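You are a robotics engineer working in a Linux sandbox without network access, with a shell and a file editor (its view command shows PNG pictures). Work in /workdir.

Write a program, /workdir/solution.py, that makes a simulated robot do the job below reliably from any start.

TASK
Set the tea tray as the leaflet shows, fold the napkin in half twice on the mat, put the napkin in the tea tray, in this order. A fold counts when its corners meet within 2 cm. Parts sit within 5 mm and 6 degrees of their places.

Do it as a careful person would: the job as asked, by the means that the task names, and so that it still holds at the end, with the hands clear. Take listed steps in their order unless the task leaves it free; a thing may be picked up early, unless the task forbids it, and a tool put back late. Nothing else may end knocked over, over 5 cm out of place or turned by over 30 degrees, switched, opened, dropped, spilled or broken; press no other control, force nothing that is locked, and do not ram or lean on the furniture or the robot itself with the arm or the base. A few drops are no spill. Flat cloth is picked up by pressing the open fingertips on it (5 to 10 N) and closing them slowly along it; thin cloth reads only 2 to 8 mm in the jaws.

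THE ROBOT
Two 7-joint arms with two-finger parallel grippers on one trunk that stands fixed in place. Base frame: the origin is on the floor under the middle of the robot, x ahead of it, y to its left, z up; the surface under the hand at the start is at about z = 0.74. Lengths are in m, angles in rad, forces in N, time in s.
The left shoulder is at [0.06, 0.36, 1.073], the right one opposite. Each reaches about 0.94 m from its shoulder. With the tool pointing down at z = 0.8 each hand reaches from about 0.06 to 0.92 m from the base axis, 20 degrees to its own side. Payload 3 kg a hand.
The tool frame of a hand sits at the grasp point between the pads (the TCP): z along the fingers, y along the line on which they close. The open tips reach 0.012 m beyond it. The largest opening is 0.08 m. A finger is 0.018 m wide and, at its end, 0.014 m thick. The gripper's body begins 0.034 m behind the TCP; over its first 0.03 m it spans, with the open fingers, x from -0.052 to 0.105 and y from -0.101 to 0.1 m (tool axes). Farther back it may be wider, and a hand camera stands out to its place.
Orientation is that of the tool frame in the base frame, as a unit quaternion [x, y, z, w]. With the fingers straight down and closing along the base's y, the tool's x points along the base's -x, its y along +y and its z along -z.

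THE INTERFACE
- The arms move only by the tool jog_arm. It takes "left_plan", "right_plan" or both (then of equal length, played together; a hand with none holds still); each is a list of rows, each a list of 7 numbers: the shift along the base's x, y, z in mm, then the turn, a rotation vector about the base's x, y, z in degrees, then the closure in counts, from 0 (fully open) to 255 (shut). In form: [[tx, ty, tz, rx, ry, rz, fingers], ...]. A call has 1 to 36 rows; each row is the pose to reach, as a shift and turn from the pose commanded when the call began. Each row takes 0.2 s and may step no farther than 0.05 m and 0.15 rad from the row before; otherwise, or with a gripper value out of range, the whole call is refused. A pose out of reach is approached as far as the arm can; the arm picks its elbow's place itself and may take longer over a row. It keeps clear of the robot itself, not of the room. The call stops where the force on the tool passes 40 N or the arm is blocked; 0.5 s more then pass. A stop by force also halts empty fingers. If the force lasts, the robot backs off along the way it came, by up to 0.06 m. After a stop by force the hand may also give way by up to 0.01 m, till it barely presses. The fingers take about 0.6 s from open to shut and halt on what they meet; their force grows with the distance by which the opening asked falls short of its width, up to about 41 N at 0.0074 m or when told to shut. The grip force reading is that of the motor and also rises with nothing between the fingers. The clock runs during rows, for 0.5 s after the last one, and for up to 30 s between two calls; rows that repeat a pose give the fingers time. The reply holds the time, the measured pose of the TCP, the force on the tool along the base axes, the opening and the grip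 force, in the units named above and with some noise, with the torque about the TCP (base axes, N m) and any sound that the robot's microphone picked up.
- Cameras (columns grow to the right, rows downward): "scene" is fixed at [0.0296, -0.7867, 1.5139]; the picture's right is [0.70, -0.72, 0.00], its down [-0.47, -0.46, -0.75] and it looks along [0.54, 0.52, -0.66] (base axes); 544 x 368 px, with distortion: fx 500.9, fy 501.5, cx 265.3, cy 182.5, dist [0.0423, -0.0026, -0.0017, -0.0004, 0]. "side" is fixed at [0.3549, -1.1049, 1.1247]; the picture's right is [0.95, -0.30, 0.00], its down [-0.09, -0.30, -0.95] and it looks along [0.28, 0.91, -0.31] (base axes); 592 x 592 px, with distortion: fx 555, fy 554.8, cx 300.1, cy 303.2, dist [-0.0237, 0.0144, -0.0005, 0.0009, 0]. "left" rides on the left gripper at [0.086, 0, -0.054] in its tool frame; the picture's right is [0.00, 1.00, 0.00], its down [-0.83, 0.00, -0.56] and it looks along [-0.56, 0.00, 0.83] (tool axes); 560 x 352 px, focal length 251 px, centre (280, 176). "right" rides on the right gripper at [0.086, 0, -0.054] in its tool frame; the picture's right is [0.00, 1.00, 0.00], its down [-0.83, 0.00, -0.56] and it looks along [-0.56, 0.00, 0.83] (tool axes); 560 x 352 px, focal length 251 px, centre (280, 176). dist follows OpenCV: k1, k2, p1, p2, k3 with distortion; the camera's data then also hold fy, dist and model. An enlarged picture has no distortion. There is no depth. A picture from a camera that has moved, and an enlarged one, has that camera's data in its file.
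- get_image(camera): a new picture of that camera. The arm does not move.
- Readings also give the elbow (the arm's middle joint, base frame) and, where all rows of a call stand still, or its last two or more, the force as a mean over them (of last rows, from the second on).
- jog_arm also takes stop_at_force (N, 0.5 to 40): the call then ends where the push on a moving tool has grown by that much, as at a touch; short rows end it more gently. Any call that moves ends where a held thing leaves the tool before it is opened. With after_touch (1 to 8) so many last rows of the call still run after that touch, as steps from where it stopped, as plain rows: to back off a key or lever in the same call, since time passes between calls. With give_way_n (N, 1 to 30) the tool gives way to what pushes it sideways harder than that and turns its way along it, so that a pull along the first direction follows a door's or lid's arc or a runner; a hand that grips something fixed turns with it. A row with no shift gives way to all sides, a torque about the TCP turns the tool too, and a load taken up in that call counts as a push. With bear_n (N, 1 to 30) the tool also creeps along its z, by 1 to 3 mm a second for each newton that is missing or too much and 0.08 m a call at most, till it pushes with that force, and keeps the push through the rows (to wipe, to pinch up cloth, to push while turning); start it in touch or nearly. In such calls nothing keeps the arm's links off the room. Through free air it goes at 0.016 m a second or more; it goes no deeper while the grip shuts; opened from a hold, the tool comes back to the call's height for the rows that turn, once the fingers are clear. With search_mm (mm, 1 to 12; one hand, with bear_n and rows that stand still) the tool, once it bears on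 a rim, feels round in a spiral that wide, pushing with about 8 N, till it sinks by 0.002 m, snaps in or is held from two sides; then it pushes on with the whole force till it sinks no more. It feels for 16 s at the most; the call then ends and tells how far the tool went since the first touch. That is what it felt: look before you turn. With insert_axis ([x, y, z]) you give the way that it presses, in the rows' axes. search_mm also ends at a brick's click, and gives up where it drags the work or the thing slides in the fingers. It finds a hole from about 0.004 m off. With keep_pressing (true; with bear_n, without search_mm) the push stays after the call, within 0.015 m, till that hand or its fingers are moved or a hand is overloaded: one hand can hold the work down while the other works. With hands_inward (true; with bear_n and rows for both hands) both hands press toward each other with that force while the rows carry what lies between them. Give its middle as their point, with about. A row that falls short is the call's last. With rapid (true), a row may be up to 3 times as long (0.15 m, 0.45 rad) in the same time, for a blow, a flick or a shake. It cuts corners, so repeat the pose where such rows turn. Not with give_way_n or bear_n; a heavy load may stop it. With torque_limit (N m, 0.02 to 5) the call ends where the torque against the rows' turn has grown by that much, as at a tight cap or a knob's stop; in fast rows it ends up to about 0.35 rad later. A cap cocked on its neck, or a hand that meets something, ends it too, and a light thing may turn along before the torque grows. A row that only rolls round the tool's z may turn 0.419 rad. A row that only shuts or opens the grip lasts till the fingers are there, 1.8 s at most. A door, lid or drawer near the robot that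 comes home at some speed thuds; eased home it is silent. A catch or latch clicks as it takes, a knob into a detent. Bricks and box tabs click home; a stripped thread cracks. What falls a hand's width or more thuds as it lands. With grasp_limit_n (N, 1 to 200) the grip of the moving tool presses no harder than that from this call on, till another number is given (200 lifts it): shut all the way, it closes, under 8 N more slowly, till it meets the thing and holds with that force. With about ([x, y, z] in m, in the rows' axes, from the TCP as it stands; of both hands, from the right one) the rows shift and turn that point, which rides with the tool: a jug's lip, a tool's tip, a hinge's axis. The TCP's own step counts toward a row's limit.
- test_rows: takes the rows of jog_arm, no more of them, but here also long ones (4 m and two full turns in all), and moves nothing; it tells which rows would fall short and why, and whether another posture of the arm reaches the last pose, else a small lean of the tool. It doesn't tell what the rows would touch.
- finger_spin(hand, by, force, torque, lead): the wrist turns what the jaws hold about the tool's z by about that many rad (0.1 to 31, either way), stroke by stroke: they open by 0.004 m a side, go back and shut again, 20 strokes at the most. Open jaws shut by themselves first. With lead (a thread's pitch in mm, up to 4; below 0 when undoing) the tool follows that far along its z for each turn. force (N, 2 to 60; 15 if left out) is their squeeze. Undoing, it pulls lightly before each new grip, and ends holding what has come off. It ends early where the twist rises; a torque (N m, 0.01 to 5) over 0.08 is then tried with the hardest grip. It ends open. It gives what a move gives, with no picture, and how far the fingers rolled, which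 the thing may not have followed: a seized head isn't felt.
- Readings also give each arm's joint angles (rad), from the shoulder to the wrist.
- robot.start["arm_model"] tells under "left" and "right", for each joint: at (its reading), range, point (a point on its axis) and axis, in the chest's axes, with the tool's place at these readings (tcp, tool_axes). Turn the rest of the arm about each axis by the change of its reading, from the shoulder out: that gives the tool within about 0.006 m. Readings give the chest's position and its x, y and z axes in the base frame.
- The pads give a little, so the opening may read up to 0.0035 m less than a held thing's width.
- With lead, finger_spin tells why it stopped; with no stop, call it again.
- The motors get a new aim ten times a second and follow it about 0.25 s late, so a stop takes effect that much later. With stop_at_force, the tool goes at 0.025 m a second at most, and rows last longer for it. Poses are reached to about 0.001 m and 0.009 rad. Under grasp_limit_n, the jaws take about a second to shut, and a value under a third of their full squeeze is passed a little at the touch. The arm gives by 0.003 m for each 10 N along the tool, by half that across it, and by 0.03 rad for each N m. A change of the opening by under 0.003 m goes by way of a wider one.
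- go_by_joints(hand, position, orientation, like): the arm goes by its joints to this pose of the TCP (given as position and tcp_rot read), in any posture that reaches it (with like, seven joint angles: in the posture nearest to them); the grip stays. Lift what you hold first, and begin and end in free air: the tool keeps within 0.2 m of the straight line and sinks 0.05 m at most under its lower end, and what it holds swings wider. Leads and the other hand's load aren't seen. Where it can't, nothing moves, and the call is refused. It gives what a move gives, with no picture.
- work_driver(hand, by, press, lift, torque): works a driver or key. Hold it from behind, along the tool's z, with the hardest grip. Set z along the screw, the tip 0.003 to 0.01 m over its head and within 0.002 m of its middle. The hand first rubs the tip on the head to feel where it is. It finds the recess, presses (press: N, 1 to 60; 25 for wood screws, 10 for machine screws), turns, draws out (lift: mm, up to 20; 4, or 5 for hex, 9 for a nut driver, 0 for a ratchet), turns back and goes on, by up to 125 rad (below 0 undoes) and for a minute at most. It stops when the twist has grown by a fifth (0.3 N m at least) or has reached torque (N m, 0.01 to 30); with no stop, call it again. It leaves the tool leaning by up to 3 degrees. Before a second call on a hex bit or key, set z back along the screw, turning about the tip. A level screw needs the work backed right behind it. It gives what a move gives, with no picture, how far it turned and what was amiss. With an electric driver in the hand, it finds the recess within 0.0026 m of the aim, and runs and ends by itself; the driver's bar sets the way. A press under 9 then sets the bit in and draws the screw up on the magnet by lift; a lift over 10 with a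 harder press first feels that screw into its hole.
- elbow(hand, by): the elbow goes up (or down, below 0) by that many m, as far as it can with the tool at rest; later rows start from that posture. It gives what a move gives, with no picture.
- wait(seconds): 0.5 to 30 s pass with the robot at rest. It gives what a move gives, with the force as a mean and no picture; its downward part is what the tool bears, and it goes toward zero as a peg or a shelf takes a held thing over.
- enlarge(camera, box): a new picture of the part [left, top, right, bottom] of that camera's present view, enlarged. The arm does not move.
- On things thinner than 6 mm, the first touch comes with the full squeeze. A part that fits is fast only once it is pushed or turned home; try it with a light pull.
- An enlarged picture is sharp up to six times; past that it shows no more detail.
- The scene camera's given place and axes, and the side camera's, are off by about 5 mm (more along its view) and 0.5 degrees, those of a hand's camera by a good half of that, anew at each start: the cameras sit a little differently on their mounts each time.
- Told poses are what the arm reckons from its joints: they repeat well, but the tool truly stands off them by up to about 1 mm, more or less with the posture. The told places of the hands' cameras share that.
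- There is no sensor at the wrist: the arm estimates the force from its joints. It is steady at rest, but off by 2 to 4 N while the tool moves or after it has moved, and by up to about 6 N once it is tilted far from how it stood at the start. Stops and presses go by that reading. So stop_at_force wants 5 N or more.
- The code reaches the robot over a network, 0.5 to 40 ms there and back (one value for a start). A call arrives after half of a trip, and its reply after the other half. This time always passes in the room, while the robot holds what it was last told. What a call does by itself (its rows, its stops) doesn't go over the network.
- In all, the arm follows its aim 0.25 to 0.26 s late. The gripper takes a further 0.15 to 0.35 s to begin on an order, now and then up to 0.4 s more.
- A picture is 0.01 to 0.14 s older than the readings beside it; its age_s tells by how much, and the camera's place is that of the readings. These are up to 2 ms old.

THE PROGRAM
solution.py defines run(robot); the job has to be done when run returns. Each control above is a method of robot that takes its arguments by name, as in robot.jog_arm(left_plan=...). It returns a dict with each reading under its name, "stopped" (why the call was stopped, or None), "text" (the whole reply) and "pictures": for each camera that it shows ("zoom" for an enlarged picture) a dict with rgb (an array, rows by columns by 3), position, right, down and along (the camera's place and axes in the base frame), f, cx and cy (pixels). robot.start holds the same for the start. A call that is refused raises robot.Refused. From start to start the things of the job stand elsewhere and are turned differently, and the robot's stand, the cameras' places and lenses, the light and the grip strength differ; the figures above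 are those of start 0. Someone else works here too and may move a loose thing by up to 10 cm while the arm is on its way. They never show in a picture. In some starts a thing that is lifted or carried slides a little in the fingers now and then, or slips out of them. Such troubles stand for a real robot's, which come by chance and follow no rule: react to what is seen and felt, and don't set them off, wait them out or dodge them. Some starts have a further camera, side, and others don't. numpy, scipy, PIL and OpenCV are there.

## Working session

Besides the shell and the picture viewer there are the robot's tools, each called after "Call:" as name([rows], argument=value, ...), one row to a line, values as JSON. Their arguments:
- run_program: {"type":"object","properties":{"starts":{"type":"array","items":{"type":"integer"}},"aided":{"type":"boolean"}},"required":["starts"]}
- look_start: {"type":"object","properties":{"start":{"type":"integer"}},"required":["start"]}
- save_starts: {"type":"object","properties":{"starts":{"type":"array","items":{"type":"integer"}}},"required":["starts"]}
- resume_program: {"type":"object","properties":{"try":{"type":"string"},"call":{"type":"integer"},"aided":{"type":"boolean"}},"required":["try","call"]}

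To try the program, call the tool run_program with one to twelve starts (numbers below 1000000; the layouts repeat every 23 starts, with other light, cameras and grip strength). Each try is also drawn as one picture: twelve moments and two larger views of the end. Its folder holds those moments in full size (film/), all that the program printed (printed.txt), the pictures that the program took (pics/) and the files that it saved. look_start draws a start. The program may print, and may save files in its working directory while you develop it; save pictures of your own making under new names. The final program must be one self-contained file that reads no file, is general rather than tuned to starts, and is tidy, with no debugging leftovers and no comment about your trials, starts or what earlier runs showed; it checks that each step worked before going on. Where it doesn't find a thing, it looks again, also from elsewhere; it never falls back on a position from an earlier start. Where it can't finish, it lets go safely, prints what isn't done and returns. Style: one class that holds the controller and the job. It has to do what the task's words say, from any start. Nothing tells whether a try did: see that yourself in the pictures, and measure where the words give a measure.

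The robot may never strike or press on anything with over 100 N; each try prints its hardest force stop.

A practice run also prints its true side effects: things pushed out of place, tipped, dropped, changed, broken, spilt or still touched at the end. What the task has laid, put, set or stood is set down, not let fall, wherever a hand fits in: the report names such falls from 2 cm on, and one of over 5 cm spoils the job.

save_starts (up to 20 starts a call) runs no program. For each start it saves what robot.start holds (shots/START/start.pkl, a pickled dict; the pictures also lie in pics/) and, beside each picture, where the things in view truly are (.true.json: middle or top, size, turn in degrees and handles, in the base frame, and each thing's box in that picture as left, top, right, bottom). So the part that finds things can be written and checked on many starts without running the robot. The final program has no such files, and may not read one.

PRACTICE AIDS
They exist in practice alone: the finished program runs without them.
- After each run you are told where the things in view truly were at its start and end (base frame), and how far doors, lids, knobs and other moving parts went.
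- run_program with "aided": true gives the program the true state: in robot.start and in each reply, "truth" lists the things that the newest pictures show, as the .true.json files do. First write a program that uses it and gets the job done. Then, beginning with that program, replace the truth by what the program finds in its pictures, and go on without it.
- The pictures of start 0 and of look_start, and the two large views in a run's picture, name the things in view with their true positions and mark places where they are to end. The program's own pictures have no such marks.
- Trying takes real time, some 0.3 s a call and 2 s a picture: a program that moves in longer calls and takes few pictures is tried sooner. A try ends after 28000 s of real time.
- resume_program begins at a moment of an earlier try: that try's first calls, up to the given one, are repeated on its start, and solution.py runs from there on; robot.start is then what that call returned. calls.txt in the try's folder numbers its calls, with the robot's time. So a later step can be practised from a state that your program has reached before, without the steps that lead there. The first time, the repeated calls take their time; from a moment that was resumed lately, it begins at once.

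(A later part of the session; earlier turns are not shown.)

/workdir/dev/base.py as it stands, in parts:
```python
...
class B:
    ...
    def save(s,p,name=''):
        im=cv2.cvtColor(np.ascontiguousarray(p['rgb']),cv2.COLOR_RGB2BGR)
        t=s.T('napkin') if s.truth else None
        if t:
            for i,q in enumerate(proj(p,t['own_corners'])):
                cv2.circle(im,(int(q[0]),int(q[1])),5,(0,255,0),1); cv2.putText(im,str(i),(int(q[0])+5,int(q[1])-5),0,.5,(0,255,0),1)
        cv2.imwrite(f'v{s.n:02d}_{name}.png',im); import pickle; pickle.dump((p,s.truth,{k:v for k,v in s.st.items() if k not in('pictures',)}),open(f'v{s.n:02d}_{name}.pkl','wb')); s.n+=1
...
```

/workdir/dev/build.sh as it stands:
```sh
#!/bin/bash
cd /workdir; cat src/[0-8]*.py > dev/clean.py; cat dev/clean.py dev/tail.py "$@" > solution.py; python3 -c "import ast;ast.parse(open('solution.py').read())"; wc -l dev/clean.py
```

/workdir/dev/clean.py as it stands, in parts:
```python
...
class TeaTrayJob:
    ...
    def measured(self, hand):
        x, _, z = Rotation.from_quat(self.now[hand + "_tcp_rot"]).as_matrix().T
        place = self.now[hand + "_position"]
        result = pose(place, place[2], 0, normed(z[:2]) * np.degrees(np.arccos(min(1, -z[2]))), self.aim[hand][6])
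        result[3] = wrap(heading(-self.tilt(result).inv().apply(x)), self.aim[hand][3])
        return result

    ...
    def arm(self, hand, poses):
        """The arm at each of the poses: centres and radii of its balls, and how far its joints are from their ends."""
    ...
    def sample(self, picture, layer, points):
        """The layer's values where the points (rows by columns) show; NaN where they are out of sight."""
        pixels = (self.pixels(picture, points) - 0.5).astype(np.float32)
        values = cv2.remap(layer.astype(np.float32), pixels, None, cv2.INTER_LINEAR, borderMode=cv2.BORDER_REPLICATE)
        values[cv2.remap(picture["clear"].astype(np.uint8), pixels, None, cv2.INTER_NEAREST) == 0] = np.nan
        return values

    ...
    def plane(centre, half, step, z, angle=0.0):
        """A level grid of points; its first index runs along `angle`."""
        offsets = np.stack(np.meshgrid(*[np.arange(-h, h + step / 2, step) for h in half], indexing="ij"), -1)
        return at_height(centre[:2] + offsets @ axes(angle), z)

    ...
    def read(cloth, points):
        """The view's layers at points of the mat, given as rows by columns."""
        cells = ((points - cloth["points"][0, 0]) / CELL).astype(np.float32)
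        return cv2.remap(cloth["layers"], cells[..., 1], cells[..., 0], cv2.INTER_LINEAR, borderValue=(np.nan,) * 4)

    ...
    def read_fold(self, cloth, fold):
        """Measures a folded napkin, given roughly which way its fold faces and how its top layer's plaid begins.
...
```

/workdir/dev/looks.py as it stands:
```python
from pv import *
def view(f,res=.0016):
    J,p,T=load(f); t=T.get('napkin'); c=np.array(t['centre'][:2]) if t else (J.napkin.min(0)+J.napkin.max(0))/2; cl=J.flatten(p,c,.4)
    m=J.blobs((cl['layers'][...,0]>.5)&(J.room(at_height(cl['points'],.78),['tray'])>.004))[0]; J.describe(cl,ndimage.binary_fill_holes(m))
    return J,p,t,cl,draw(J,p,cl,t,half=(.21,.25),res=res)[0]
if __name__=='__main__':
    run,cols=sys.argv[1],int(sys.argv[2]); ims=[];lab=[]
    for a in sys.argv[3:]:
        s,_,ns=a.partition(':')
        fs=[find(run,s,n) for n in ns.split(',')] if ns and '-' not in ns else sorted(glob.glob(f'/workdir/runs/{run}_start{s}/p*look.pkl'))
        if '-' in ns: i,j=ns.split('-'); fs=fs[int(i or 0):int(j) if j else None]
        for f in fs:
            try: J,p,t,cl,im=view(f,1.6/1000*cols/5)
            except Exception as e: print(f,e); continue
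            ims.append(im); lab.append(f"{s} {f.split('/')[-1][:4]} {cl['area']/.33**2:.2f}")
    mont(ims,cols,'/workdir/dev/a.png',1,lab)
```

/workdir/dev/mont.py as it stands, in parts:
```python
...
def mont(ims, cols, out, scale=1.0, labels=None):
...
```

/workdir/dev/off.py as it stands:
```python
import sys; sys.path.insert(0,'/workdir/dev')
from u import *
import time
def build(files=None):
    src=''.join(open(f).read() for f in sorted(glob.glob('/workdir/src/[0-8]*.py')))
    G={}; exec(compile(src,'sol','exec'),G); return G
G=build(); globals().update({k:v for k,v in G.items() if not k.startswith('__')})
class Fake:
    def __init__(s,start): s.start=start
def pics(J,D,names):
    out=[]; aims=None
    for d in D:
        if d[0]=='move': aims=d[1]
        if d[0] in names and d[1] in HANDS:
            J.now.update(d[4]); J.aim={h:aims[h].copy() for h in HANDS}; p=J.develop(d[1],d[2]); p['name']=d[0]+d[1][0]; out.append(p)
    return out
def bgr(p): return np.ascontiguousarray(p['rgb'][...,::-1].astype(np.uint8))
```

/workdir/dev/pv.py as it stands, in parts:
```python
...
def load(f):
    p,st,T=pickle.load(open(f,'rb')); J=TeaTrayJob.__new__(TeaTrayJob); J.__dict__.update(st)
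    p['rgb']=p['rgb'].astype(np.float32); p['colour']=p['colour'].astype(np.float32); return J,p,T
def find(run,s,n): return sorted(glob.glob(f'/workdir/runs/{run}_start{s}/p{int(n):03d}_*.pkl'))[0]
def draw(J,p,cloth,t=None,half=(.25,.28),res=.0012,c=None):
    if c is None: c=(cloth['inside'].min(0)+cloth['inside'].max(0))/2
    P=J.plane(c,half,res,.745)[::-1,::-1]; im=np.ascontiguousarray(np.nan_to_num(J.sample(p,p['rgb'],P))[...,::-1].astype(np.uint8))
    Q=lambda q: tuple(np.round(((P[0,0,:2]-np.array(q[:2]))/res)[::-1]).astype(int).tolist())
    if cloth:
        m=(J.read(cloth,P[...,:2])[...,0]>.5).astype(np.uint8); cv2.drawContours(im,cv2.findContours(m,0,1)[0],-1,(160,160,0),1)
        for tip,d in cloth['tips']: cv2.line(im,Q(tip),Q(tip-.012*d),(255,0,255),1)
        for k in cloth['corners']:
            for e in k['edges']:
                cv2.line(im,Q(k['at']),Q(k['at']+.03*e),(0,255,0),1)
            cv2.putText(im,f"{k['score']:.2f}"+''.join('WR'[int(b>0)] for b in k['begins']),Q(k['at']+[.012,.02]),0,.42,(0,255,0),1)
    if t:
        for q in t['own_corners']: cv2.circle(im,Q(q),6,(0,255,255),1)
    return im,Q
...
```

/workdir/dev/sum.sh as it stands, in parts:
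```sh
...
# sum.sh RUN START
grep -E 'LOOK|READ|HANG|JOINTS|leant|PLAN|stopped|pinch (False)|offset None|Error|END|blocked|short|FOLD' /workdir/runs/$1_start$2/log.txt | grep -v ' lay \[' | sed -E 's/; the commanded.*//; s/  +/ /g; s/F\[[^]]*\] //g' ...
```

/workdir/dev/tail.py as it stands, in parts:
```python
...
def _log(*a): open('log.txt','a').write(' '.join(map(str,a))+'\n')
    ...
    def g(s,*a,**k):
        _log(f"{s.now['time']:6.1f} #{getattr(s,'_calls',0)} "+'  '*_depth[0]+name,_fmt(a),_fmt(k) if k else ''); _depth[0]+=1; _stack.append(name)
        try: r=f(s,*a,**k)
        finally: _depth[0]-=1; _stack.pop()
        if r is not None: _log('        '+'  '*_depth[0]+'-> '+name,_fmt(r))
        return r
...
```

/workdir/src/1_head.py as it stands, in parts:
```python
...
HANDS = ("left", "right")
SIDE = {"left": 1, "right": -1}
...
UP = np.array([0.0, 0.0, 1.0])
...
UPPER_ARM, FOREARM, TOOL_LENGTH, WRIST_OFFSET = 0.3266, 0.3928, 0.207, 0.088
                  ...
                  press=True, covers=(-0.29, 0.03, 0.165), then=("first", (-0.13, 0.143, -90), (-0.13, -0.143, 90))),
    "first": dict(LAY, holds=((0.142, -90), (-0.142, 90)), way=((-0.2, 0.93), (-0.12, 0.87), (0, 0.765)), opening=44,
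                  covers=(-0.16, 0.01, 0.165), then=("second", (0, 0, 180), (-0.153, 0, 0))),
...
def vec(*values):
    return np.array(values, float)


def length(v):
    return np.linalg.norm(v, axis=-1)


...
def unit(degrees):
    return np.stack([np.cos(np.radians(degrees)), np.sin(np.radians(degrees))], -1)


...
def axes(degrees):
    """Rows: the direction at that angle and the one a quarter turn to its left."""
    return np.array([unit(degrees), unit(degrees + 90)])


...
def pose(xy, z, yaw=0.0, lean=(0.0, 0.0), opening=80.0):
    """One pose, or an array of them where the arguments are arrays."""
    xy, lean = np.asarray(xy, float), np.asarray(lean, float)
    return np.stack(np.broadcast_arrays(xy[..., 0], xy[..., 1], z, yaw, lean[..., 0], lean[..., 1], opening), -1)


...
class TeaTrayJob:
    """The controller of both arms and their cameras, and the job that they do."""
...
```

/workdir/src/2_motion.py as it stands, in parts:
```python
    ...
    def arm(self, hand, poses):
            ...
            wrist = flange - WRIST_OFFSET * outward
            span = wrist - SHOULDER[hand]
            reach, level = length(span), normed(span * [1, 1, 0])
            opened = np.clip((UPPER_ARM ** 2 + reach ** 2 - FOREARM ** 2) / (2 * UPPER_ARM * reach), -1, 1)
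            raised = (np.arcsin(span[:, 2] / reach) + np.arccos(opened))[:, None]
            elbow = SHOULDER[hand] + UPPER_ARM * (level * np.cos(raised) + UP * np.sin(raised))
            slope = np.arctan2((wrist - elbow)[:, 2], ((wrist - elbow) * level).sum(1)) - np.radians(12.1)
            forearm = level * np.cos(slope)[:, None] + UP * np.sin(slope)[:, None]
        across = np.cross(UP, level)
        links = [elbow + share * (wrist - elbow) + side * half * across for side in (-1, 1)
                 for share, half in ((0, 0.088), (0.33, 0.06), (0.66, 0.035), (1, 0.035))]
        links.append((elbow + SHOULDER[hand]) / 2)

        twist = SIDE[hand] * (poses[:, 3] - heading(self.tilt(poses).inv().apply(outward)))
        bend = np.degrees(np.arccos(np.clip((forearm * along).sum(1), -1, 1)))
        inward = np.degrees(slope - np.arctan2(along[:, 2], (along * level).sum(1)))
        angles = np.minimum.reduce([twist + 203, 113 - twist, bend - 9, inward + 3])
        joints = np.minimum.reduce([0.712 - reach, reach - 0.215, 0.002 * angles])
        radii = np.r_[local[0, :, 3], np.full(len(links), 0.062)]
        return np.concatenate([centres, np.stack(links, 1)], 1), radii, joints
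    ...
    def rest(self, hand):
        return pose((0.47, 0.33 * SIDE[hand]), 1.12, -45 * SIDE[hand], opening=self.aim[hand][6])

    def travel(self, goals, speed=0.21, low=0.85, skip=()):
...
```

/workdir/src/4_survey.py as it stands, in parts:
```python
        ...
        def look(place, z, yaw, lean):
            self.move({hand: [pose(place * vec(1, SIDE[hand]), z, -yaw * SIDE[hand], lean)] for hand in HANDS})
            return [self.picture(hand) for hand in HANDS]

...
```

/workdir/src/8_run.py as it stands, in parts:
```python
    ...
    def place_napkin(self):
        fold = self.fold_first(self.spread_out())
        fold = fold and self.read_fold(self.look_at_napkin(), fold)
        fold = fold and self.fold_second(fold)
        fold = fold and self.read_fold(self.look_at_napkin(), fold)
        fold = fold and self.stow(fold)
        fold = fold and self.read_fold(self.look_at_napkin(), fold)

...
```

```bash
cd /workdir/dev; cat > fv.py <<'E'
from looks import *
def zoom(run,s,n,half=.035,res=.0003):
    J,p,t,cl,_=view(find(run,s,n)); f=pickle.load(open(f'/workdir/runs/{run}_start{s}/fold{int(n):03d}.pkl','rb')); r=J.read_fold(cl,f); C=np.array(t['own_corners']); out=[]
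    for c in (*r['tops'],r['tops'].mean(0)):
        P=J.plane(c+.012*unit(r['facing']),(half,half),res,.745,r['facing'])[::-1,::-1]; im=np.ascontiguousarray(np.nan_to_num(J.sample(p,p['rgb'],P))[...,::-1].astype(np.uint8))
        Q=lambda q: tuple(np.round((((P[0,0,:2]-np.array(q[:2]))@axes(r['facing']).T)/res)[::-1]).astype(int).tolist())
        m=(J.read(cl,P[...,:2])[...,0]>.5).astype(np.uint8); cv2.drawContours(im,cv2.findContours(m,0,1)[0],-1,(160,160,0),1)
        for q in r['tops']: cv2.drawMarker(im,Q(q),(0,255,0),0,10)
        for i,q in enumerate(C): cv2.circle(im,Q(q),4,(0,255,255),1); cv2.putText(im,f'{i}:{q[2]*1000-743:.0f}',Q(q),0,.45,(0,255,255),1)
        out.append(im)
    return out
if __name__=='__main__':
    ims=[];lab=[]
    for a in sys.argv[3:]:
        s,ns=a.split(':')
        for n in ns.split(','): o=zoom(sys.argv[1],s,n); ims+=o; lab+=[f'{s} {n}']*len(o)
    mont(ims,int(sys.argv[2]),'/workdir/dev/a.png',1,lab)
E
python3 fv.py 054 6 0:71 2:59 12:64 21:59; grep -m1 -B6 'hardest press' ../runs/054_start0/log.txt | sed -E 's/ +/ /g' | cut -c1-260
```

```text
 -> pick True
 196.6 #137 put [left, enamel cup, [0.0200, 0.0000], [0.49, -0.088, 0.743]] 
 . l[0.4898, -0.0879, 0.7853] F[-0.3, 1.1, 1.7] w0.0572 g20.0 touch
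 204.0 #140 release [left, enamel cup, [0.49, -0.088, 0.743]] 
 pic p046_put_release left 
 206.6 #143 pick [right, enamel cup, [0.49, -0.088, 0.793, 45.0, 0.0, 0.0, 79.0]] 
 . l[0.4716, 0.2839, 1.0913] F[1.1, 2.1, 0.6] w0.0713 g0.0 r[0.5167, -0.0819, 0.9155] F[0.8, 0.9, 1.0] w0.0799 g0.1 the left forearm leant on something, up to 40 N / hardest press of base, trunk or arm so far: 35 N / stopped in row 13 (left hand): the arm was 
```

View /workdir/dev/a.png

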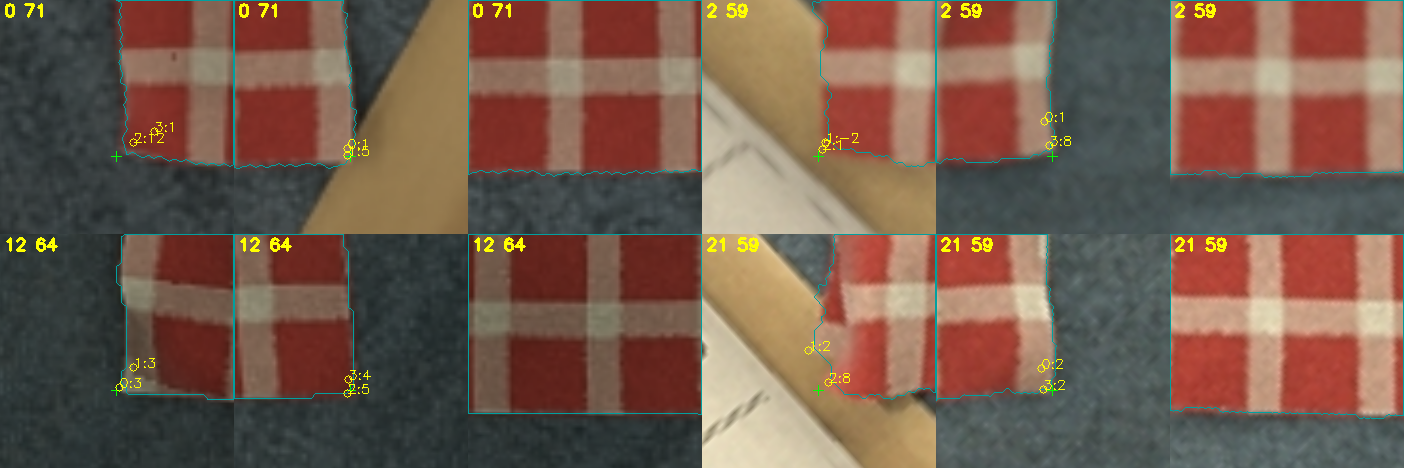

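```bash
cd /workdir; grep -H -A1 'leant' runs/054*/log.txt | sed -E 's/ +/ /g; s/F\[[^]]*\] //g; s/w0[^ ]* g[^ ]* //g; s/hardest press of base, trunk or arm so far//; s/the commanded.*//; s/runs.054_//; s/.log.txt//' | grep -E 'leant|ELBOWS' | cut -c1-200 | head -20; grep -B1 leant runs/054_start0/log.txt | grep ELBOWS; cd dev; python3 - <<'E'
from pv import *
for n in (44,45,46,47,48):
    J,p,T=load(find('054',0,n)); print(n,J.now['left_position'],J.now['left_joint angles'],J.now['left_elbow'],J.aim['left'][3:6],J.wall)
E
```

```text
start0: . l[0.4716, 0.2839, 1.0913] r[0.5167, -0.0819, 0.9155] the left forearm leant on something, up to 40 N / : 35 N / stopped in row 13 (left hand): the arm was blocked (forearm on something outsi
start0- ELBOWS [0.024, 0.434, 1.3889] [0.1891, -0.3019, 1.3671] 0.5490000000000013
start0: . r[0.49, -0.0894, 0.834] the left forearm leant on something, up to 19 N / : 35 N
start0- ELBOWS [0.024, 0.434, 1.3889] [0.2232, -0.29, 1.3469] 0.5490000000000013
start0: . r[0.4918, -0.0882, 0.7929] the left forearm leant on something, up to 18 N / : 35 N
start0- ELBOWS [0.024, 0.434, 1.3889] [0.25, -0.278, 1.3249] 0.5490000000000013
start0: . r[0.491, -0.0879, 0.7931] the left forearm leant on something, up to 16 N / : 35 N
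start0- ELBOWS [0.024, 0.434, 1.3889] [0.2501, -0.278, 1.3259] 0.5490000000000013
start0: . r[0.4917, -0.0885, 0.8181] the left forearm leant on something, up to 19 N / : 35 N
start0- ELBOWS [0.024, 0.434, 1.3889] [0.234, -0.285, 1.339] 0.5490000000000013
start0: . r[0.7411, -0.4244, 0.926] the left forearm leant on something, up to 22 N / : 35 N
start0- ELBOWS [0.024, 0.434, 1.3889] [0.2959, -0.4041, 1.295] 0.5490000000000013
start0: . r[0.7348, -0.4681, 0.8813] the left forearm leant on something, up to 18 N / : 35 N
start0- ELBOWS [0.024, 0.434, 1.3889] [0.3061, -0.4201, 1.279] 0.5490000000000013
start0: . r[0.7349, -0.4671, 0.8261] the left forearm leant on something, up to 15 N / : 35 N
start0- ELBOWS [0.024, 0.434, 1.3889] [0.324, -0.4249, 1.254] 0.5490000000000013
start0: . r[0.7355, -0.468, 0.7961] the left forearm leant on something, up to 16 N / : 35 N / touch
start0- ELBOWS [0.024, 0.434, 1.3889] [0.3351, -0.4259, 1.237] 0.5490000000000013
start0: . r[0.7355, -0.467, 0.7958] the left forearm leant on something, up to 13 N / : 35 N
start0- ELBOWS [0.024, 0.434, 1.3889] [0.3351, -0.4259, 1.237] 0.5490000000000013
           ELBOWS [0.024, 0.434, 1.3889] [0.2232, -0.29, 1.3469] 0.5490000000000013
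           ELBOWS [0.024, 0.434, 1.3889] [0.25, -0.278, 1.3249] 0.5490000000000013
           ELBOWS [0.024, 0.434, 1.3889] [0.2501, -0.278, 1.3259] 0.5490000000000013
           ELBOWS [0.024, 0.434, 1.3889] [0.3061, -0.4201, 1.279] 0.5490000000000013
           ELBOWS [0.024, 0.434, 1.3889] [0.324, -0.4249, 1.254] 0.5490000000000013
           ELBOWS [0.024, 0.434, 1.3889] [0.3351, -0.4259, 1.237] 0.5490000000000013
44 [0.6007, 0.2898, 1.1708] [0.497, -0.052, -0.358, 1.869, -0.023, 1.33, 0.756] [0.1272, 0.3572, 1.3928] [35.  0.  0.] 0.5490000000000013
45 [0.664, 0.4023, 0.8812] [0.312, 0.461, -0.398, 2.002, 0.269, 0.728, 0.398] [0.2679, 0.326, 1.3221] [37.5  0.   0. ] 0.5490000000000013
46 [0.4896, -0.0874, 0.8603] [0.979, 0.506, -0.18, 1.953, 0.136, 0.689, 1.365] [0.1969, 0.182, 1.3099] [37.0873  0.1815 -0.1809] 0.5490000000000013
47 [0.4716, 0.2839, 1.0913] [0.67, -0.463, -0.443, 2.445, -0.216, 1.119, -0.269] [0.024, 0.434, 1.3889] [-36.1091   0.4712  -0.0331] 0.5490000000000013
48 [0.471, 0.2838, 1.0905] [0.672, -0.461, -0.445, 2.445, -0.218, 1.119, -0.278] [0.024, 0.434, 1.3889] [-36.1091   0.4712  -0.0331] 0.5490000000000013
```

```bash
cd /workdir/dev; python3 - <<'E'
from pv import *
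R=[]
for f in glob.glob('/workdir/runs/054_start*/p*.pkl'):
    p,st,T=pickle.load(open(f,'rb')); J=TeaTrayJob.__new__(TeaTrayJob); J.__dict__.update(st)
    if J.wall is None: continue
    for h in HANDS:
        c,r,_=J.arm(h,J.measured(h)[None]); el=(c[0,-9]+c[0,-5])/2; e=vec(*J.now[h+'_elbow']); j=J.now[h+'_joint angles']
        R.append((int(f.split('start')[1].split('/')[0]),int(f.split('/p')[-1][:3]),SIDE[h],(e[1]-el[1])*SIDE[h],length(e-el),abs(J.wall)-np.sign(J.wall)*e[1],*j[:4],*J.now[h+'_position']))
R=np.array(R); np.save('el.npy',R); np.set_printoptions(precision=2)
print(len(R),'outward dev pct',np.percentile(R[:,3],[1,10,50,90,99,100]),'dist',np.percentile(R[:,4],[50,90,99,100]))
print(R[np.argsort(R[:,5])[:60:4]])
print('wall gaps',np.percentile(R[:,5],[0,1,3,10]))
E
```

```text
1382 outward dev pct [-0.05 -0.02  0.    0.04  0.08  0.14] dist [0.01 0.04 0.09 0.16]
[[ 0.   53.    1.    0.06  0.07  0.11  0.83 -0.44 -0.48  2.33  0.47  0.23  1.12]
 [ 0.   48.    1.    0.06  0.07  0.12  0.67 -0.46 -0.45  2.44  0.47  0.28  1.09]
 [12.   17.    1.    0.07  0.07  0.12  0.69 -0.43 -0.49  2.46  0.48  0.29  1.07]
 [12.   22.    1.    0.06  0.06  0.13  0.52 -0.45 -0.39  2.35  0.49  0.33  1.13]
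 [ 2.   45.   -1.    0.1   0.1   0.14  0.75 -0.56 -0.53  2.2   0.47 -0.33  1.2 ]
 [12.   59.    1.    0.05  0.05  0.14  0.41 -0.49 -0.27  2.21  0.47  0.33  1.2 ]
 [ 2.   46.   -1.    0.09  0.09  0.14  0.72 -0.55 -0.5   2.2   0.47 -0.33  1.2 ]
 [ 2.   49.   -1.    0.09  0.09  0.15  0.67 -0.53 -0.52  2.4   0.47 -0.33  1.12]
 [ 0.   36.    1.    0.04  0.04  0.15  0.53 -0.35 -0.32  2.13  0.46  0.29  1.17]
 [ 0.   42.    1.    0.04  0.04  0.15  0.53 -0.35 -0.32  2.13  0.46  0.29  1.17]
 [16.   35.   -1.    0.04  0.04  0.15  0.56 -0.35 -0.34  2.13  0.46 -0.29  1.17]
 [ 2.   50.   -1.    0.08  0.08  0.15  0.64 -0.52 -0.49  2.4   0.47 -0.33  1.12]
 [16.   30.   -1.    0.04  0.04  0.15  0.55 -0.35 -0.34  2.13  0.46 -0.29  1.17]
 [12.   18.    1.    0.03  0.03  0.16  0.51 -0.34 -0.3   2.12  0.46  0.29  1.17]
 [16.   17.   -1.    0.03  0.03  0.16  0.29 -0.46 -0.19  2.41  0.47 -0.33  1.12]]
wall gaps [0.11 0.13 0.15 0.19]
```

```bash
cd /workdir; python3 - <<'E'
p='src/2_motion.py'; s=open(p).read()
s=s.replace('''        across = np.cross(UP, level)
        links = [elbow + share * (wrist - elbow) + side * half * across for side in (-1, 1)
                 for share, half in ((0, 0.088), (0.33, 0.06), (0.66, 0.035), (1, 0.035))]
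''','''        across, swing = np.cross(UP, level), np.maximum(0.088, 0.056 - 0.55 * UPPER_ARM * np.cos(raised))
        links = [elbow + share * (wrist - elbow) + side * half * across for side in (-1, 1)
                 for share, half in ((0, swing), (0.33, 0.06), (0.66, 0.035), (1, 0.035))]
''').replace('''        return pose((0.47, 0.33 * SIDE[hand]), 1.12, -45 * SIDE[hand], opening=self.aim[hand][6])
''','''        """Where an idle hand waits; near the wall it is farther ahead, since the drawn-back elbow swings out."""
        ahead = np.interp(self.wall * SIDE[hand], (0.55, 0.64), (0.55, 0.47)) if self.wall * SIDE[hand] > 0 else 0.47
        return pose((ahead, 0.33 * SIDE[hand]), 1.12, -45 * SIDE[hand], opening=self.aim[hand][6])
''')
open(p,'w').write(s)
p='src/1_head.py'; s=open(p).read()
s=s.replace("way=((-0.2, 0.93), (-0.12, 0.87), (0, 0.765)), opening=44","way=((-0.26, 0.93), (-0.18, 0.87), (-0.05, 0.78), (0, 0.765)), opening=44")
open(p,'w').write(s)
E
cat > dev/mkres.py <<'E'
import sys,pickle,glob,base64,zlib
S=[]
for a in sys.argv[1:]:
    run,s,n=a.split(':'); fs=sorted(glob.glob(f'/workdir/runs/{run}_start{s}/p*look.pkl'))
    f=fs[int(n)] if n.startswith('-') else glob.glob(f'/workdir/runs/{run}_start{s}/p{int(n):03d}_*.pkl')[0]
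    p,st,T=pickle.load(open(f,'rb')); st['_tag']=a; g=glob.glob(f.rsplit('/',1)[0]+'/fold'+f.split('/p')[-1][:3]+'.pkl'); st['_fold']=pickle.load(open(g[0],'rb')) if g else None
    S.append(st); print(f'{run}_start{s}',st['_calls'],st['now']['time'])
open('/workdir/dev/states.py','w').write('''
import base64,zlib
_STATES=pickle.loads(zlib.decompress(base64.b64decode(%r)))
def _restore(s):
    st=min(_STATES,key=lambda st:sum(length(vec(*st['now'][h+'_position'])-s.now[h+'_position']) for h in HANDS)+.001*abs(st['now']['time']-s.now['time']))
    s.__dict__.update({k:v for k,v in st.items() if k!='now'}); _log('RESUMED',st['_tag'],st['now']['time'],s.now['time']); return st['_tag']
'''%base64.b64encode(zlib.compress(pickle.dumps(S))))
E
cat > dev/x6.py <<'E'
def _run(s):
    _restore(s); s.place_napkin()
TeaTrayJob.run=_run
E
python3 dev/mkres.py 053:16:-1 053:9:-1 053:0:-1 053:10:-1 053:5:-1; dev/build.sh dev/c1.py dev/states.py dev/x6.py; tail -2 runs/053_start16/calls.txt
```

```text
053_start16 44 86.2
053_start9 63 162.3
053_start0 95 207.1
053_start10 114 246.3
053_start5 83 203.0
1586 dev/clean.py
43 86.2 s jog_arm
44 86.2 s enlarge
```

Call:
resume_program(try="053_start16", call=44, aided=true)

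```text
start 16: the program ran to its end; ended at 174 s after 36 calls; force stops 1, the hardest at 40 N; side effects: none; picture: runs/055_start16/film.png
truly, at the start (base frame, m): tea tray middle [0.69, 0.423, 0.751], turned -111.0 degrees; tea caddy middle [0.543, -0.36, 0.776], turned -133.0 degrees; sugar tin middle [0.873, -0.379, 0.767], turned -111.0 degrees; milk powder tin middle [0.638, -0.333, 0.765], turned -53.0 degrees; enamel cup middle [0.726, -0.443, 0.771], turned 105.0 degrees; napkin middle [0.754, -0.08, 0.76], its own corners [[0.759, -0.162, 0.748], [0.778, -0.063, 0.743], [0.75, 0.057, 0.744], [0.673, -0.167, 0.744]], 31% lying open; mat top [0.73, -0.045, 0.743], turned 90.0 degrees; tea tray top [0.704, 0.458, 0.746], turned -111.0 degrees; tea tray leaflet middle [0.384, 0.138, 0.873], turned 88.0 degrees
truly, at the end (base frame, m): tea tray middle [0.69, 0.423, 0.751], turned -111.0 degrees; tea caddy middle [0.543, -0.36, 0.776], turned -133.0 degrees; sugar tin middle [0.873, -0.379, 0.767], turned -111.0 degrees; milk powder tin middle [0.638, -0.333, 0.765], turned -53.0 degrees; enamel cup middle [0.726, -0.443, 0.771], turned 105.0 degrees; napkin middle [0.691, -0.065, 0.748], its own corners [[0.743, -0.226, 0.744], [0.541, -0.01, 0.748], [0.543, -0.019, 0.747], [0.727, -0.218, 0.746]], 43% lying open; mat top [0.73, -0.045, 0.743], turned 90.0 degrees; tea tray top [0.704, 0.458, 0.746], turned -111.0 degrees; tea tray leaflet middle [0.384, 0.138, 0.873], turned 88.0 degrees
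```

Call:
resume_program(try="053_start9", call=63, aided=true)

```text
start 9: the program ran to its end; ended at 257 s after 34 calls; force stops 0; side effects: none; picture: runs/056_start9/film.png
truly, at the start (base frame, m): tea tray middle [0.512, -0.371, 0.751], turned -162.0 degrees; tea caddy middle [0.826, 0.295, 0.776], turned -46.0 degrees; sugar tin middle [0.432, 0.463, 0.767], turned 3.0 degrees; milk powder tin middle [0.66, 0.414, 0.765], turned -51.0 degrees; enamel cup middle [0.539, 0.498, 0.771], turned 101.0 degrees; napkin middle [0.502, 0.113, 0.76], its own corners [[0.448, 0.207, 0.744], [0.479, 0.094, 0.744], [0.543, -0.033, 0.744], [0.547, 0.193, 0.744]], 31% lying open; mat top [0.52, 0.095, 0.743], turned -90.0 degrees; tea tray top [0.548, -0.36, 0.746], turned -162.0 degrees; tea tray leaflet middle [0.849, -0.033, 0.873], turned -99.0 degrees
truly, at the end (base frame, m): tea tray middle [0.512, -0.371, 0.751], turned -162.0 degrees; tea caddy middle [0.826, 0.295, 0.776], turned -46.0 degrees; sugar tin middle [0.432, 0.463, 0.767], turned 3.0 degrees; milk powder tin middle [0.66, 0.414, 0.765], turned -51.0 degrees; enamel cup middle [0.539, 0.498, 0.771], turned 101.0 degrees; napkin middle [0.515, 0.005, 0.747], its own corners [[0.393, -0.113, 0.744], [0.669, -0.036, 0.744], [0.686, -0.03, 0.744], [0.407, -0.123, 0.744]], 46% lying open; mat top [0.52, 0.095, 0.743], turned -90.0 degrees; tea tray top [0.548, -0.36, 0.746], turned -162.0 degrees; tea tray leaflet middle [0.849, -0.033, 0.873], turned -99.0 degrees
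```

Call:
resume_program(try="053_start0", call=95, aided=true)

```text
start 0: the program ran to its end; ended at 329 s after 43 calls; force stops 0; side effects: none; picture: runs/057_start0/film.png
truly, at the start (base frame, m): tea tray middle [0.597, -0.429, 0.751], turned 28.0 degrees; tea caddy middle [0.768, 0.355, 0.776], turned -107.0 degrees; sugar tin middle [0.587, 0.372, 0.767], turned 173.0 degrees; milk powder tin middle [0.488, 0.379, 0.765], turned 177.0 degrees; enamel cup middle [0.672, 0.409, 0.771], turned 69.0 degrees; napkin middle [0.58, 0.03, 0.762], its own corners [[0.534, 0.124, 0.744], [0.552, 0.016, 0.744], [0.627, 0.014, 0.773], [0.614, 0.112, 0.747]], 24% lying open; mat top [0.57, 0.045, 0.743], turned -90.0 degrees; tea tray top [0.564, -0.446, 0.746], turned 28.0 degrees; tea tray leaflet middle [0.925, -0.056, 0.873], turned -87.0 degrees
truly, at the end (base frame, m): tea tray middle [0.597, -0.429, 0.751], turned 28.0 degrees; tea caddy middle [0.768, 0.355, 0.776], turned -107.0 degrees; sugar tin middle [0.587, 0.372, 0.767], turned 173.0 degrees; milk powder tin middle [0.488, 0.379, 0.765], turned 177.0 degrees; enamel cup middle [0.672, 0.409, 0.771], turned 69.0 degrees; napkin middle [0.564, 0.08, 0.747], its own corners [[0.47, -0.059, 0.746], [0.726, 0.085, 0.744], [0.738, 0.109, 0.748], [0.448, -0.054, 0.745]], 46% lying open; mat top [0.57, 0.045, 0.743], turned -90.0 degrees; tea tray top [0.564, -0.446, 0.746], turned 28.0 degrees; tea tray leaflet middle [0.925, -0.056, 0.873], turned -87.0 degrees
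```

```bash
cd /workdir; ls -dt runs/* | head -3; cat > dev/fs.sh <<'E'
#!/bin/bash
for d in "$@"; do echo "== $d"; grep -E 'LOOK|READ|PLAN|FOLD|stopped|leant|pinch (False)|offset None|Error|NOTE|g[2-4][0-9]\.' /workdir/runs/$d/log.txt | grep -v ' lay \[' | sed -E 's/; the commanded.*//; s/  +/ /g; s/[lr]\[[^]]*\] F\[[^]]*\] //g; s/ mid.*//; s/hardest press.*N//' | awk '/LOOK/{printf "%s",$0;next} {print}' | cut -c1-200; done
E
chmod +x dev/fs.sh; dev/fs.sh $(ls -t runs | head -3)
```

```text
runs/057_start0
runs/056_start9
runs/055_start16
== 057_start0
 208.1 #97 LOOK p1 area 1.01 0.98 0.61 0.85 0.97 [337 351 329 331] [474 480] FOLD dists [321, 336, 337, 338, 465, 476] open 0.98
 . w0.0 g31.7 touch
 . w0.0 g32.2 touch
 . w0.0 g31.9 w0.0 g31.7 
 221.8 #105 LOOK p2 area 1.03 0.97 0.96 0.92 0.98 [338 337 339 327] [478 470] FOLD dists [327, 337, 338, 339, 470, 478] open 0.99
 PLAN first cost 0.37 site [0.5328, 0.1393, 119.869] r [ 0.561 -0.052] 89>30 t0 L0 l [0.573 0.235] -92>-150 t-12 L12
 . w0.0018 g40.9 w0.0018 g41.4 
 256.3 #118 LOOK p5 area 0.52 0.98 0.96 0.99 0.98 [165 329 167 339] [372 374] FOLD dists [1, 5, 337, 337, 338, 338] open 0.51
 READ [[-2.4, -1.0, 3.3, 0.9], [-2.7, -0.1, 0.5, 0.9]] true [[[1, 0], [6, -1]], [[1, 0], [2, -1]]]
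 PLAN second cost 0.06 site [0.6426, 0.0636, 14.869] l [0.529 0.144] -60>-75 t-4 L12 r [0.604 0.008] 120>105 t21 L21
 . w0.0018 g40.8 w0.0018 g41.3 
 . w0.0025 g41.4 w0.0018 g39.4 
 . w0.0022 g37.3 w0.0018 g35.2 
 -> pinch False
== 056_start9
 163.3 #65 LOOK p1 area 1.02 0.95 0.87 0.95 0.98 [336 333 335 335] [477 469] FOLD dists [335, 335, 336, 337, 471, 479] open 0.99
 PLAN first cost 0.31 site [0.5014, 0.0779, 105.1333] r [0.486 0.053] 58>15 t0 L0 l [0.641 0.299] -122>-165 t-12 L12
 . w0.0019 g21.8 w0.0021 g21.9 
 203.2 #79 LOOK p4 area 0.51 0.94 0.40 0.65 0.75 [166 334 140 346] [373 373] FOLD dists [9, 16, 327, 336, 336, 345] open 0.5
 READ [[-13.5, -2.4, -46.0, 0.9], [0.0, -7.6, 6.3, 0.9]] true [[[1, 0], [-12, -9]], [[-1, 2], [1, -7]]]
 PLAN second cost 0.06 site [0.5958, 0.0957, 0.1333] l [0.495 0.083] -74>-90 t-4 L12 r [ 0.537 -0.066] 106>90 t21 L21
 . w0.0098 g19.8 w0.0022 g22.4 
 . w0.0026 g22.2 
 . w0.0026 g22.1 
 -> pinch False
== 055_start16
 87.5 #46 LOOK p1 area 1.00 0.91 0.90 0.91 0.98 [331 332 333 332] [468 472] FOLD dists [329, 330, 335, 336, 465, 475] open 0.98
 PLAN first cost 2.57 site [0.722, -0.0225, 44.8446] l [0.682 0.095] -91>-45 t0 L12 r [ 0.683 -0.192] 89>135 t0 L24
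 . w0.002 g38.9 w0.002 g39.1 
 122.3 #59 LOOK p4 area 0.51 0.69 0.94 0.96 0.98 [164 334 168 334] [370 376] FOLD dists [3, 5, 329, 331, 332, 334] open 0.5
 READ [[-0.3, 1.8, 3.0, 0.9], [-3.4, 0.9, -19.1, 0.9]] true [[[3, -3], [1, 0]], [[4, 3], [0, 0]]]
 PLAN second cost 0.67 site [0.7616, 0.055, 344.8446] l [ 0.736 -0.021] -134>-105 t-4 L12 r [ 0.627 -0.127] 46>75 t16 L21
 . w0.0055 g0.5 w0.0037 g0.1 stopped in row 8 (left hand): the held thing left the tool
 . w0.0018 g39.0 w0.0018 g39.5 
 . w0.0022 g39.0 w0.0022 g39.2 
 . w0.0543 g0.0 stopped in row 5 (right hand): the force on the tool passed its limit at 40 N (the readings are from after the stop)
 . w0.0026 g39.1 w0.0015 g39.3 
 -> pinch False
```

```bash
cd /workdir; for d in runs/03[5-9]* runs/04[0-1]*; do echo "$d $(wc -l < $d/log.txt 2>/dev/null) $(wc -l < $d/printed.txt)"; done; cat dev/f1.py | cut -c1-240
```

```text
runs/035_start9 11 0
runs/036_start9 12 0
runs/037_start9 14 0
runs/038_start9 11 0
runs/039_start9 14 0
runs/040_start9 12 0
runs/041_start9 11 0
def run(robot):
    s=F(robot); m=s.m
    s.go(right=[((.5,-.25,1.05),ori(90))],left=[((.5,.4,1.05),ori(-90))])
    A,Bc=V(.655,.252,0),V(.673,-.073,0)
    w=52; 
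    s.pin2((A-.02*U(95)-(w/2000-.002)*U(5),ori(-85),-w/2000*U(5)),(Bc+.02*U(84)-(w/2000-.002)*U(-6),ori(84),-w/2000*U(-6)),width=w)
    s.d=.145
    s.two((.58,.85),(.45,1.05),(.30,1.09),hold=3)
    s.log('hang'); s.save(s.zoom('scene',s.box([.3,.1,.9],.1,.18,.18)),'hang')
    s.two((.38,1.0),(.64,.765))
    s.spread('left',w,shift=(w/2000,0,0)); s.spread('right',w,shift=(w/2000,0,0)); s.rise()
    s.look('flat')
    C=s.C(); o=np.argsort(C[:,0]); near=sorted(o[:2],key=lambda i:-C[i,1]); far=sorted(o[2:],key=lambda i:-C[i,1])
    Q=[]
    for n,f,sg in zip(near,far,(1,-1)):
        e=C[f]-C[n]; e[2]=0; e/=np.linalg.norm(e); a=s.ang(e)
        Q.append((C[n]+.16*e+.022*U(a-90*sg),ori(a-90*sg)))
    s.go(right=[((.5,-.2,1.0),ori(90))],left=[((.5,.35,1.0),ori(-90))])
    s.pin2(*Q,width=62)
    s.d=.142
    x=s.pos('left')[0]
    s.two((x,.88),(x-.02,.93),(x-.10,.93),hold=3)
    s.log('hang'); s.save(s.zoom('scene',s.box([x-.1,.1,.85],.1,.18,.12)),'hang'); s.save(s.pic('left'),'hang')
    s.two((x-.02,.87),(x+.10,.765),speed=.08)
    s.log('landed'); s.save(s.pic('left'),'land')
    s.play({h:[(s.pos(h),s.rot(h),255-i*20) for i in range(1,7)] for h in SH})
    s.save(s.pic('left'),'open')
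    s.rise()
    s.look('fold1')
```

```bash
cd /workdir; for r in 039 040 041; do echo == $r; cut -c1-250 runs/${r}_start9/log.txt; done; sed -n '/^def run(robot)/,$p' runs/040_start9/solution.py | tail -26 | cut -c1-220
```

```text
== 039
  stopped: stopped in row 9 (left hand): the force on the tool changed 
[319.9] down l:[0.4829, 0.0929, 0.7571] F[0.8, 0.6, 0.7] w0.0798 g0.1
      corners [[0.462, 0.071, 0.745], [0.487, 0.082, 0.761], [0.474, 0.082, 0.744], [0.462, 0.077, 0.744]] open 0.26 top 0.767
[-0.06, 0.07, -0.09]
[324.1] half l:[0.4837, 0.0924, 0.7568] F[-0.5, 0.8, 4.3] w0.0394 g0.1
      corners [[0.477, 0.064, 0.749], [0.483, 0.088, 0.765], [0.474, 0.082, 0.744], [0.464, 0.077, 0.746]] open 0.25 top 0.77
[331.5] pinched l:[0.4822, 0.0931, 0.7571] F[1.2, 0.2, 3.0] w0.003 g3.0
      corners [[0.465, 0.073, 0.758], [0.486, 0.097, 0.767], [0.474, 0.082, 0.743], [0.463, 0.075, 0.744]] open 0.23 top 0.782
[337.2] hang l:[0.5658, 0.1795, 1.0068] F[0.9, -1.8, -1.1] w0.003 g2.5
      corners [[0.548, 0.16, 1.005], [0.57, 0.184, 1.017], [0.478, 0.139, 0.744], [0.47, 0.14, 0.746]] open 0.13 top 1.033
[346.0] landed l:[0.4828, 0.0929, 0.7652] F[1.5, 1.2, -0.7] w0.003 g2.8
      corners [[0.465, 0.073, 0.763], [0.487, 0.097, 0.775], [0.553, 0.27, 0.744], [0.544, 0.27, 0.745]] open 0.3 top 0.791
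[354.1] moved r:[0.4997, -0.0248, 1.05] F[-0.2, -1.2, 0.7] w0.08 g0.1
      corners [[0.465, 0.072, 0.744], [0.487, 0.078, 0.76], [0.553, 0.27, 0.744], [0.544, 0.27, 0.745]] open 0.32 top 0.786
== 040
  stopped: stopped in row 13 (left hand): the force on the tool changed
[319.1] down l:[0.5354, 0.2505, 0.7554] F[2.1, -0.8, 0.2] w0.0397 g0.0
      corners [[0.462, 0.071, 0.745], [0.486, 0.083, 0.761], [0.474, 0.082, 0.744], [0.462, 0.077, 0.744]] open 0.26 top 0.767
  stopped: stopped in row 2 (left hand): the force on the tool passed its limit at 40 N (the readings are from after the stop); the commanded pose is now the measured one
[320.2] pinched l:[0.535, 0.2508, 0.7553] F[-5.0, 1.9, 0.3] w0.029 g0.1
      corners [[0.462, 0.071, 0.745], [0.486, 0.083, 0.761], [0.474, 0.082, 0.744], [0.462, 0.077, 0.744]] open 0.26 top 0.767
[325.3] hang l:[0.5351, 0.1505, 0.9753] F[2.5, 1.1, -0.6] w0.0 g17.1
      corners [[0.462, 0.071, 0.745], [0.486, 0.083, 0.761], [0.474, 0.082, 0.744], [0.462, 0.077, 0.744]] open 0.26 top 0.767
[334.5] landed l:[0.5343, 0.2509, 0.7634] F[0.1, -1.3, 1.0] w0.0 g17.3
      corners [[0.462, 0.073, 0.745], [0.485, 0.089, 0.761], [0.474, 0.082, 0.744], [0.462, 0.077, 0.744]] open 0.26 top 0.768
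[356.4] moved r:[0.4996, -0.0248, 1.0503] F[-0.1, -0.2, 1.3] w0.08 g0.1
      corners [[0.462, 0.073, 0.746], [0.484, 0.09, 0.76], [0.474, 0.082, 0.744], [0.462, 0.077, 0.744]] open 0.26 top 0.771
== 041
  stopped: stopped in row 9 (left hand): the force on the tool changed 
[318.6] down l:[0.5407, 0.2379, 0.7583] F[0.7, -1.5, 1.0] w0.0358 g0.1
      corners [[0.462, 0.071, 0.745], [0.487, 0.083, 0.761], [0.474, 0.082, 0.744], [0.462, 0.077, 0.744]] open 0.26 top 0.767
[320.6] pinched l:[0.5414, 0.2217, 0.758] F[0.4, 3.9, 5.0] w0.0034 g21.8
      corners [[0.463, 0.071, 0.746], [0.486, 0.084, 0.761], [0.474, 0.081, 0.744], [0.463, 0.075, 0.744]] open 0.24 top 0.772
[325.7] hang l:[0.5406, 0.1206, 0.9757] F[1.2, 0.7, -1.4] w0.0034 g22.2
      corners [[0.466, 0.12, 0.807], [0.484, 0.095, 0.821], [0.462, 0.126, 0.814], [0.462, 0.124, 0.809]] open 0.07 top 0.979
[339.6] landed l:[0.5417, 0.2211, 0.7662] F[0.3, -0.3, -0.2] w0.0034 g22.2
      corners [[0.465, 0.066, 0.746], [0.491, 0.075, 0.762], [0.467, 0.076, 0.744], [0.464, 0.069, 0.745]] open 0.24 top 0.771
[346.2] moved r:[0.5, -0.0251, 1.0498] F[0.4, 0.4, 0.9] w0.08 g0.2
      corners [[0.465, 0.066, 0.745], [0.49, 0.075, 0.762], [0.467, 0.075, 0.744], [0.464, 0.069, 0.745]] open 0.25 top 0.762
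def run(robot):
    s=F(robot); m=s.m
    s.pic('right'); s.go(right=[((.45,-.3,1.0),ori(45))])
    carry(s,'left',(.535,.2505),-88,40)
    s.look('moved')
```

```bash
cd /workdir; for r in 035 036 037 038; do echo == $r; grep -v 'stopped: stopped in row .*changed' runs/${r}_start9/log.txt | sed -E 's/F\[[^]]*\] //g' | cut -c1-200 | grep -A1 -E 'down|pinch|fold|landed' | grep -v '^--'; done; sed -n '/^def run(robot)/,$p' runs/038_start9/solution.py | tail -22 | cut -c1-240
```

```text
== 035
[319.7] down l:[0.5982, 0.2211, 0.7581] w0.0717 g0.1
      corners [[0.461, 0.073, 0.745], [0.484, 0.091, 0.76], [0.474, 0.082, 0.744], [0.462, 0.077, 0.744]] open 0.26 top 0.769
[330.2] pinched l:[0.5986, 0.2216, 0.7567] w0.0066 g3.0
      corners [[0.472, 0.079, 0.746], [0.496, 0.097, 0.76], [0.474, 0.086, 0.744], [0.472, 0.083, 0.745]] open 0.21 top 0.782
[344.9] landed l:[0.5986, 0.221, 0.7648] w0.0034 g22.4
      corners [[0.496, 0.054, 0.745], [0.507, 0.088, 0.762], [0.498, 0.068, 0.744], [0.502, 0.066, 0.744]] open 0.18 top 0.795
== 036
[319.8] down l:[0.4805, 0.0889, 0.7552] w0.0798 g0.0
      corners [[0.462, 0.071, 0.745], [0.486, 0.083, 0.761], [0.474, 0.082, 0.744], [0.462, 0.077, 0.744]] open 0.26 top 0.767
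[321.8] pinched l:[0.4807, 0.0891, 0.7556] w0.0482 g1.1
      corners [[0.461, 0.079, 0.752], [0.484, 0.087, 0.765], [0.474, 0.082, 0.744], [0.465, 0.081, 0.744]] open 0.25 top 0.767
[336.4] landed l:[0.4812, 0.0883, 0.7651] w0.0026 g8.4
      corners [[0.47, 0.077, 0.762], [0.475, 0.141, 0.756], [0.572, 0.191, 0.744], [0.484, 0.092, 0.743]] open 0.25 top 0.809
== 037
[319.0] down l:[0.6042, 0.2275, 0.7688] w0.0498 g0.1
      corners [[0.463, 0.071, 0.745], [0.487, 0.085, 0.761], [0.474, 0.082, 0.744], [0.462, 0.077, 0.744]] open 0.26 top 0.767
[322.4] pinched l:[0.6047, 0.2273, 0.7619] w0.0106 g21.1
      corners [[0.47, 0.074, 0.745], [0.497, 0.093, 0.761], [0.474, 0.084, 0.744], [0.465, 0.081, 0.745]] open 0.23 top 0.771
[337.1] landed l:[0.6049, 0.2271, 0.7704] w0.0099 g19.8
      corners [[0.446, 0.079, 0.744], [0.471, 0.112, 0.766], [0.435, 0.139, 0.744], [0.43, 0.107, 0.744]] open 0.22 top 0.787
== 038
[318.3] down l:[0.6074, 0.2298, 0.7579] w0.0557 g0.0
      corners [[0.462, 0.072, 0.745], [0.487, 0.084, 0.761], [0.474, 0.083, 0.744], [0.462, 0.079, 0.744]] open 0.25 top 0.765
[320.7] pinched l:[0.5887, 0.2102, 0.7578] w0.0035 g9.2
      corners [[0.46, 0.069, 0.746], [0.484, 0.085, 0.76], [0.473, 0.082, 0.744], [0.46, 0.077, 0.744]] open 0.24 top 0.767
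[335.4] landed l:[0.5888, 0.2098, 0.7658] w0.003 g7.9
      corners [[0.504, 0.027, 0.744], [0.487, 0.072, 0.76], [0.449, 0.107, 0.748], [0.461, 0.098, 0.764]] open 0.26 top 0.774
def run(robot):
    s=F(robot); m=s.m
    s.pic('right'); s.go(right=[((.45,-.3,1.0),ori(45))])
    carry(s,'left',(.626,.25),-134,.028,56,yaw=-44,sh=.028,spread=False)
    s.look('moved')
```

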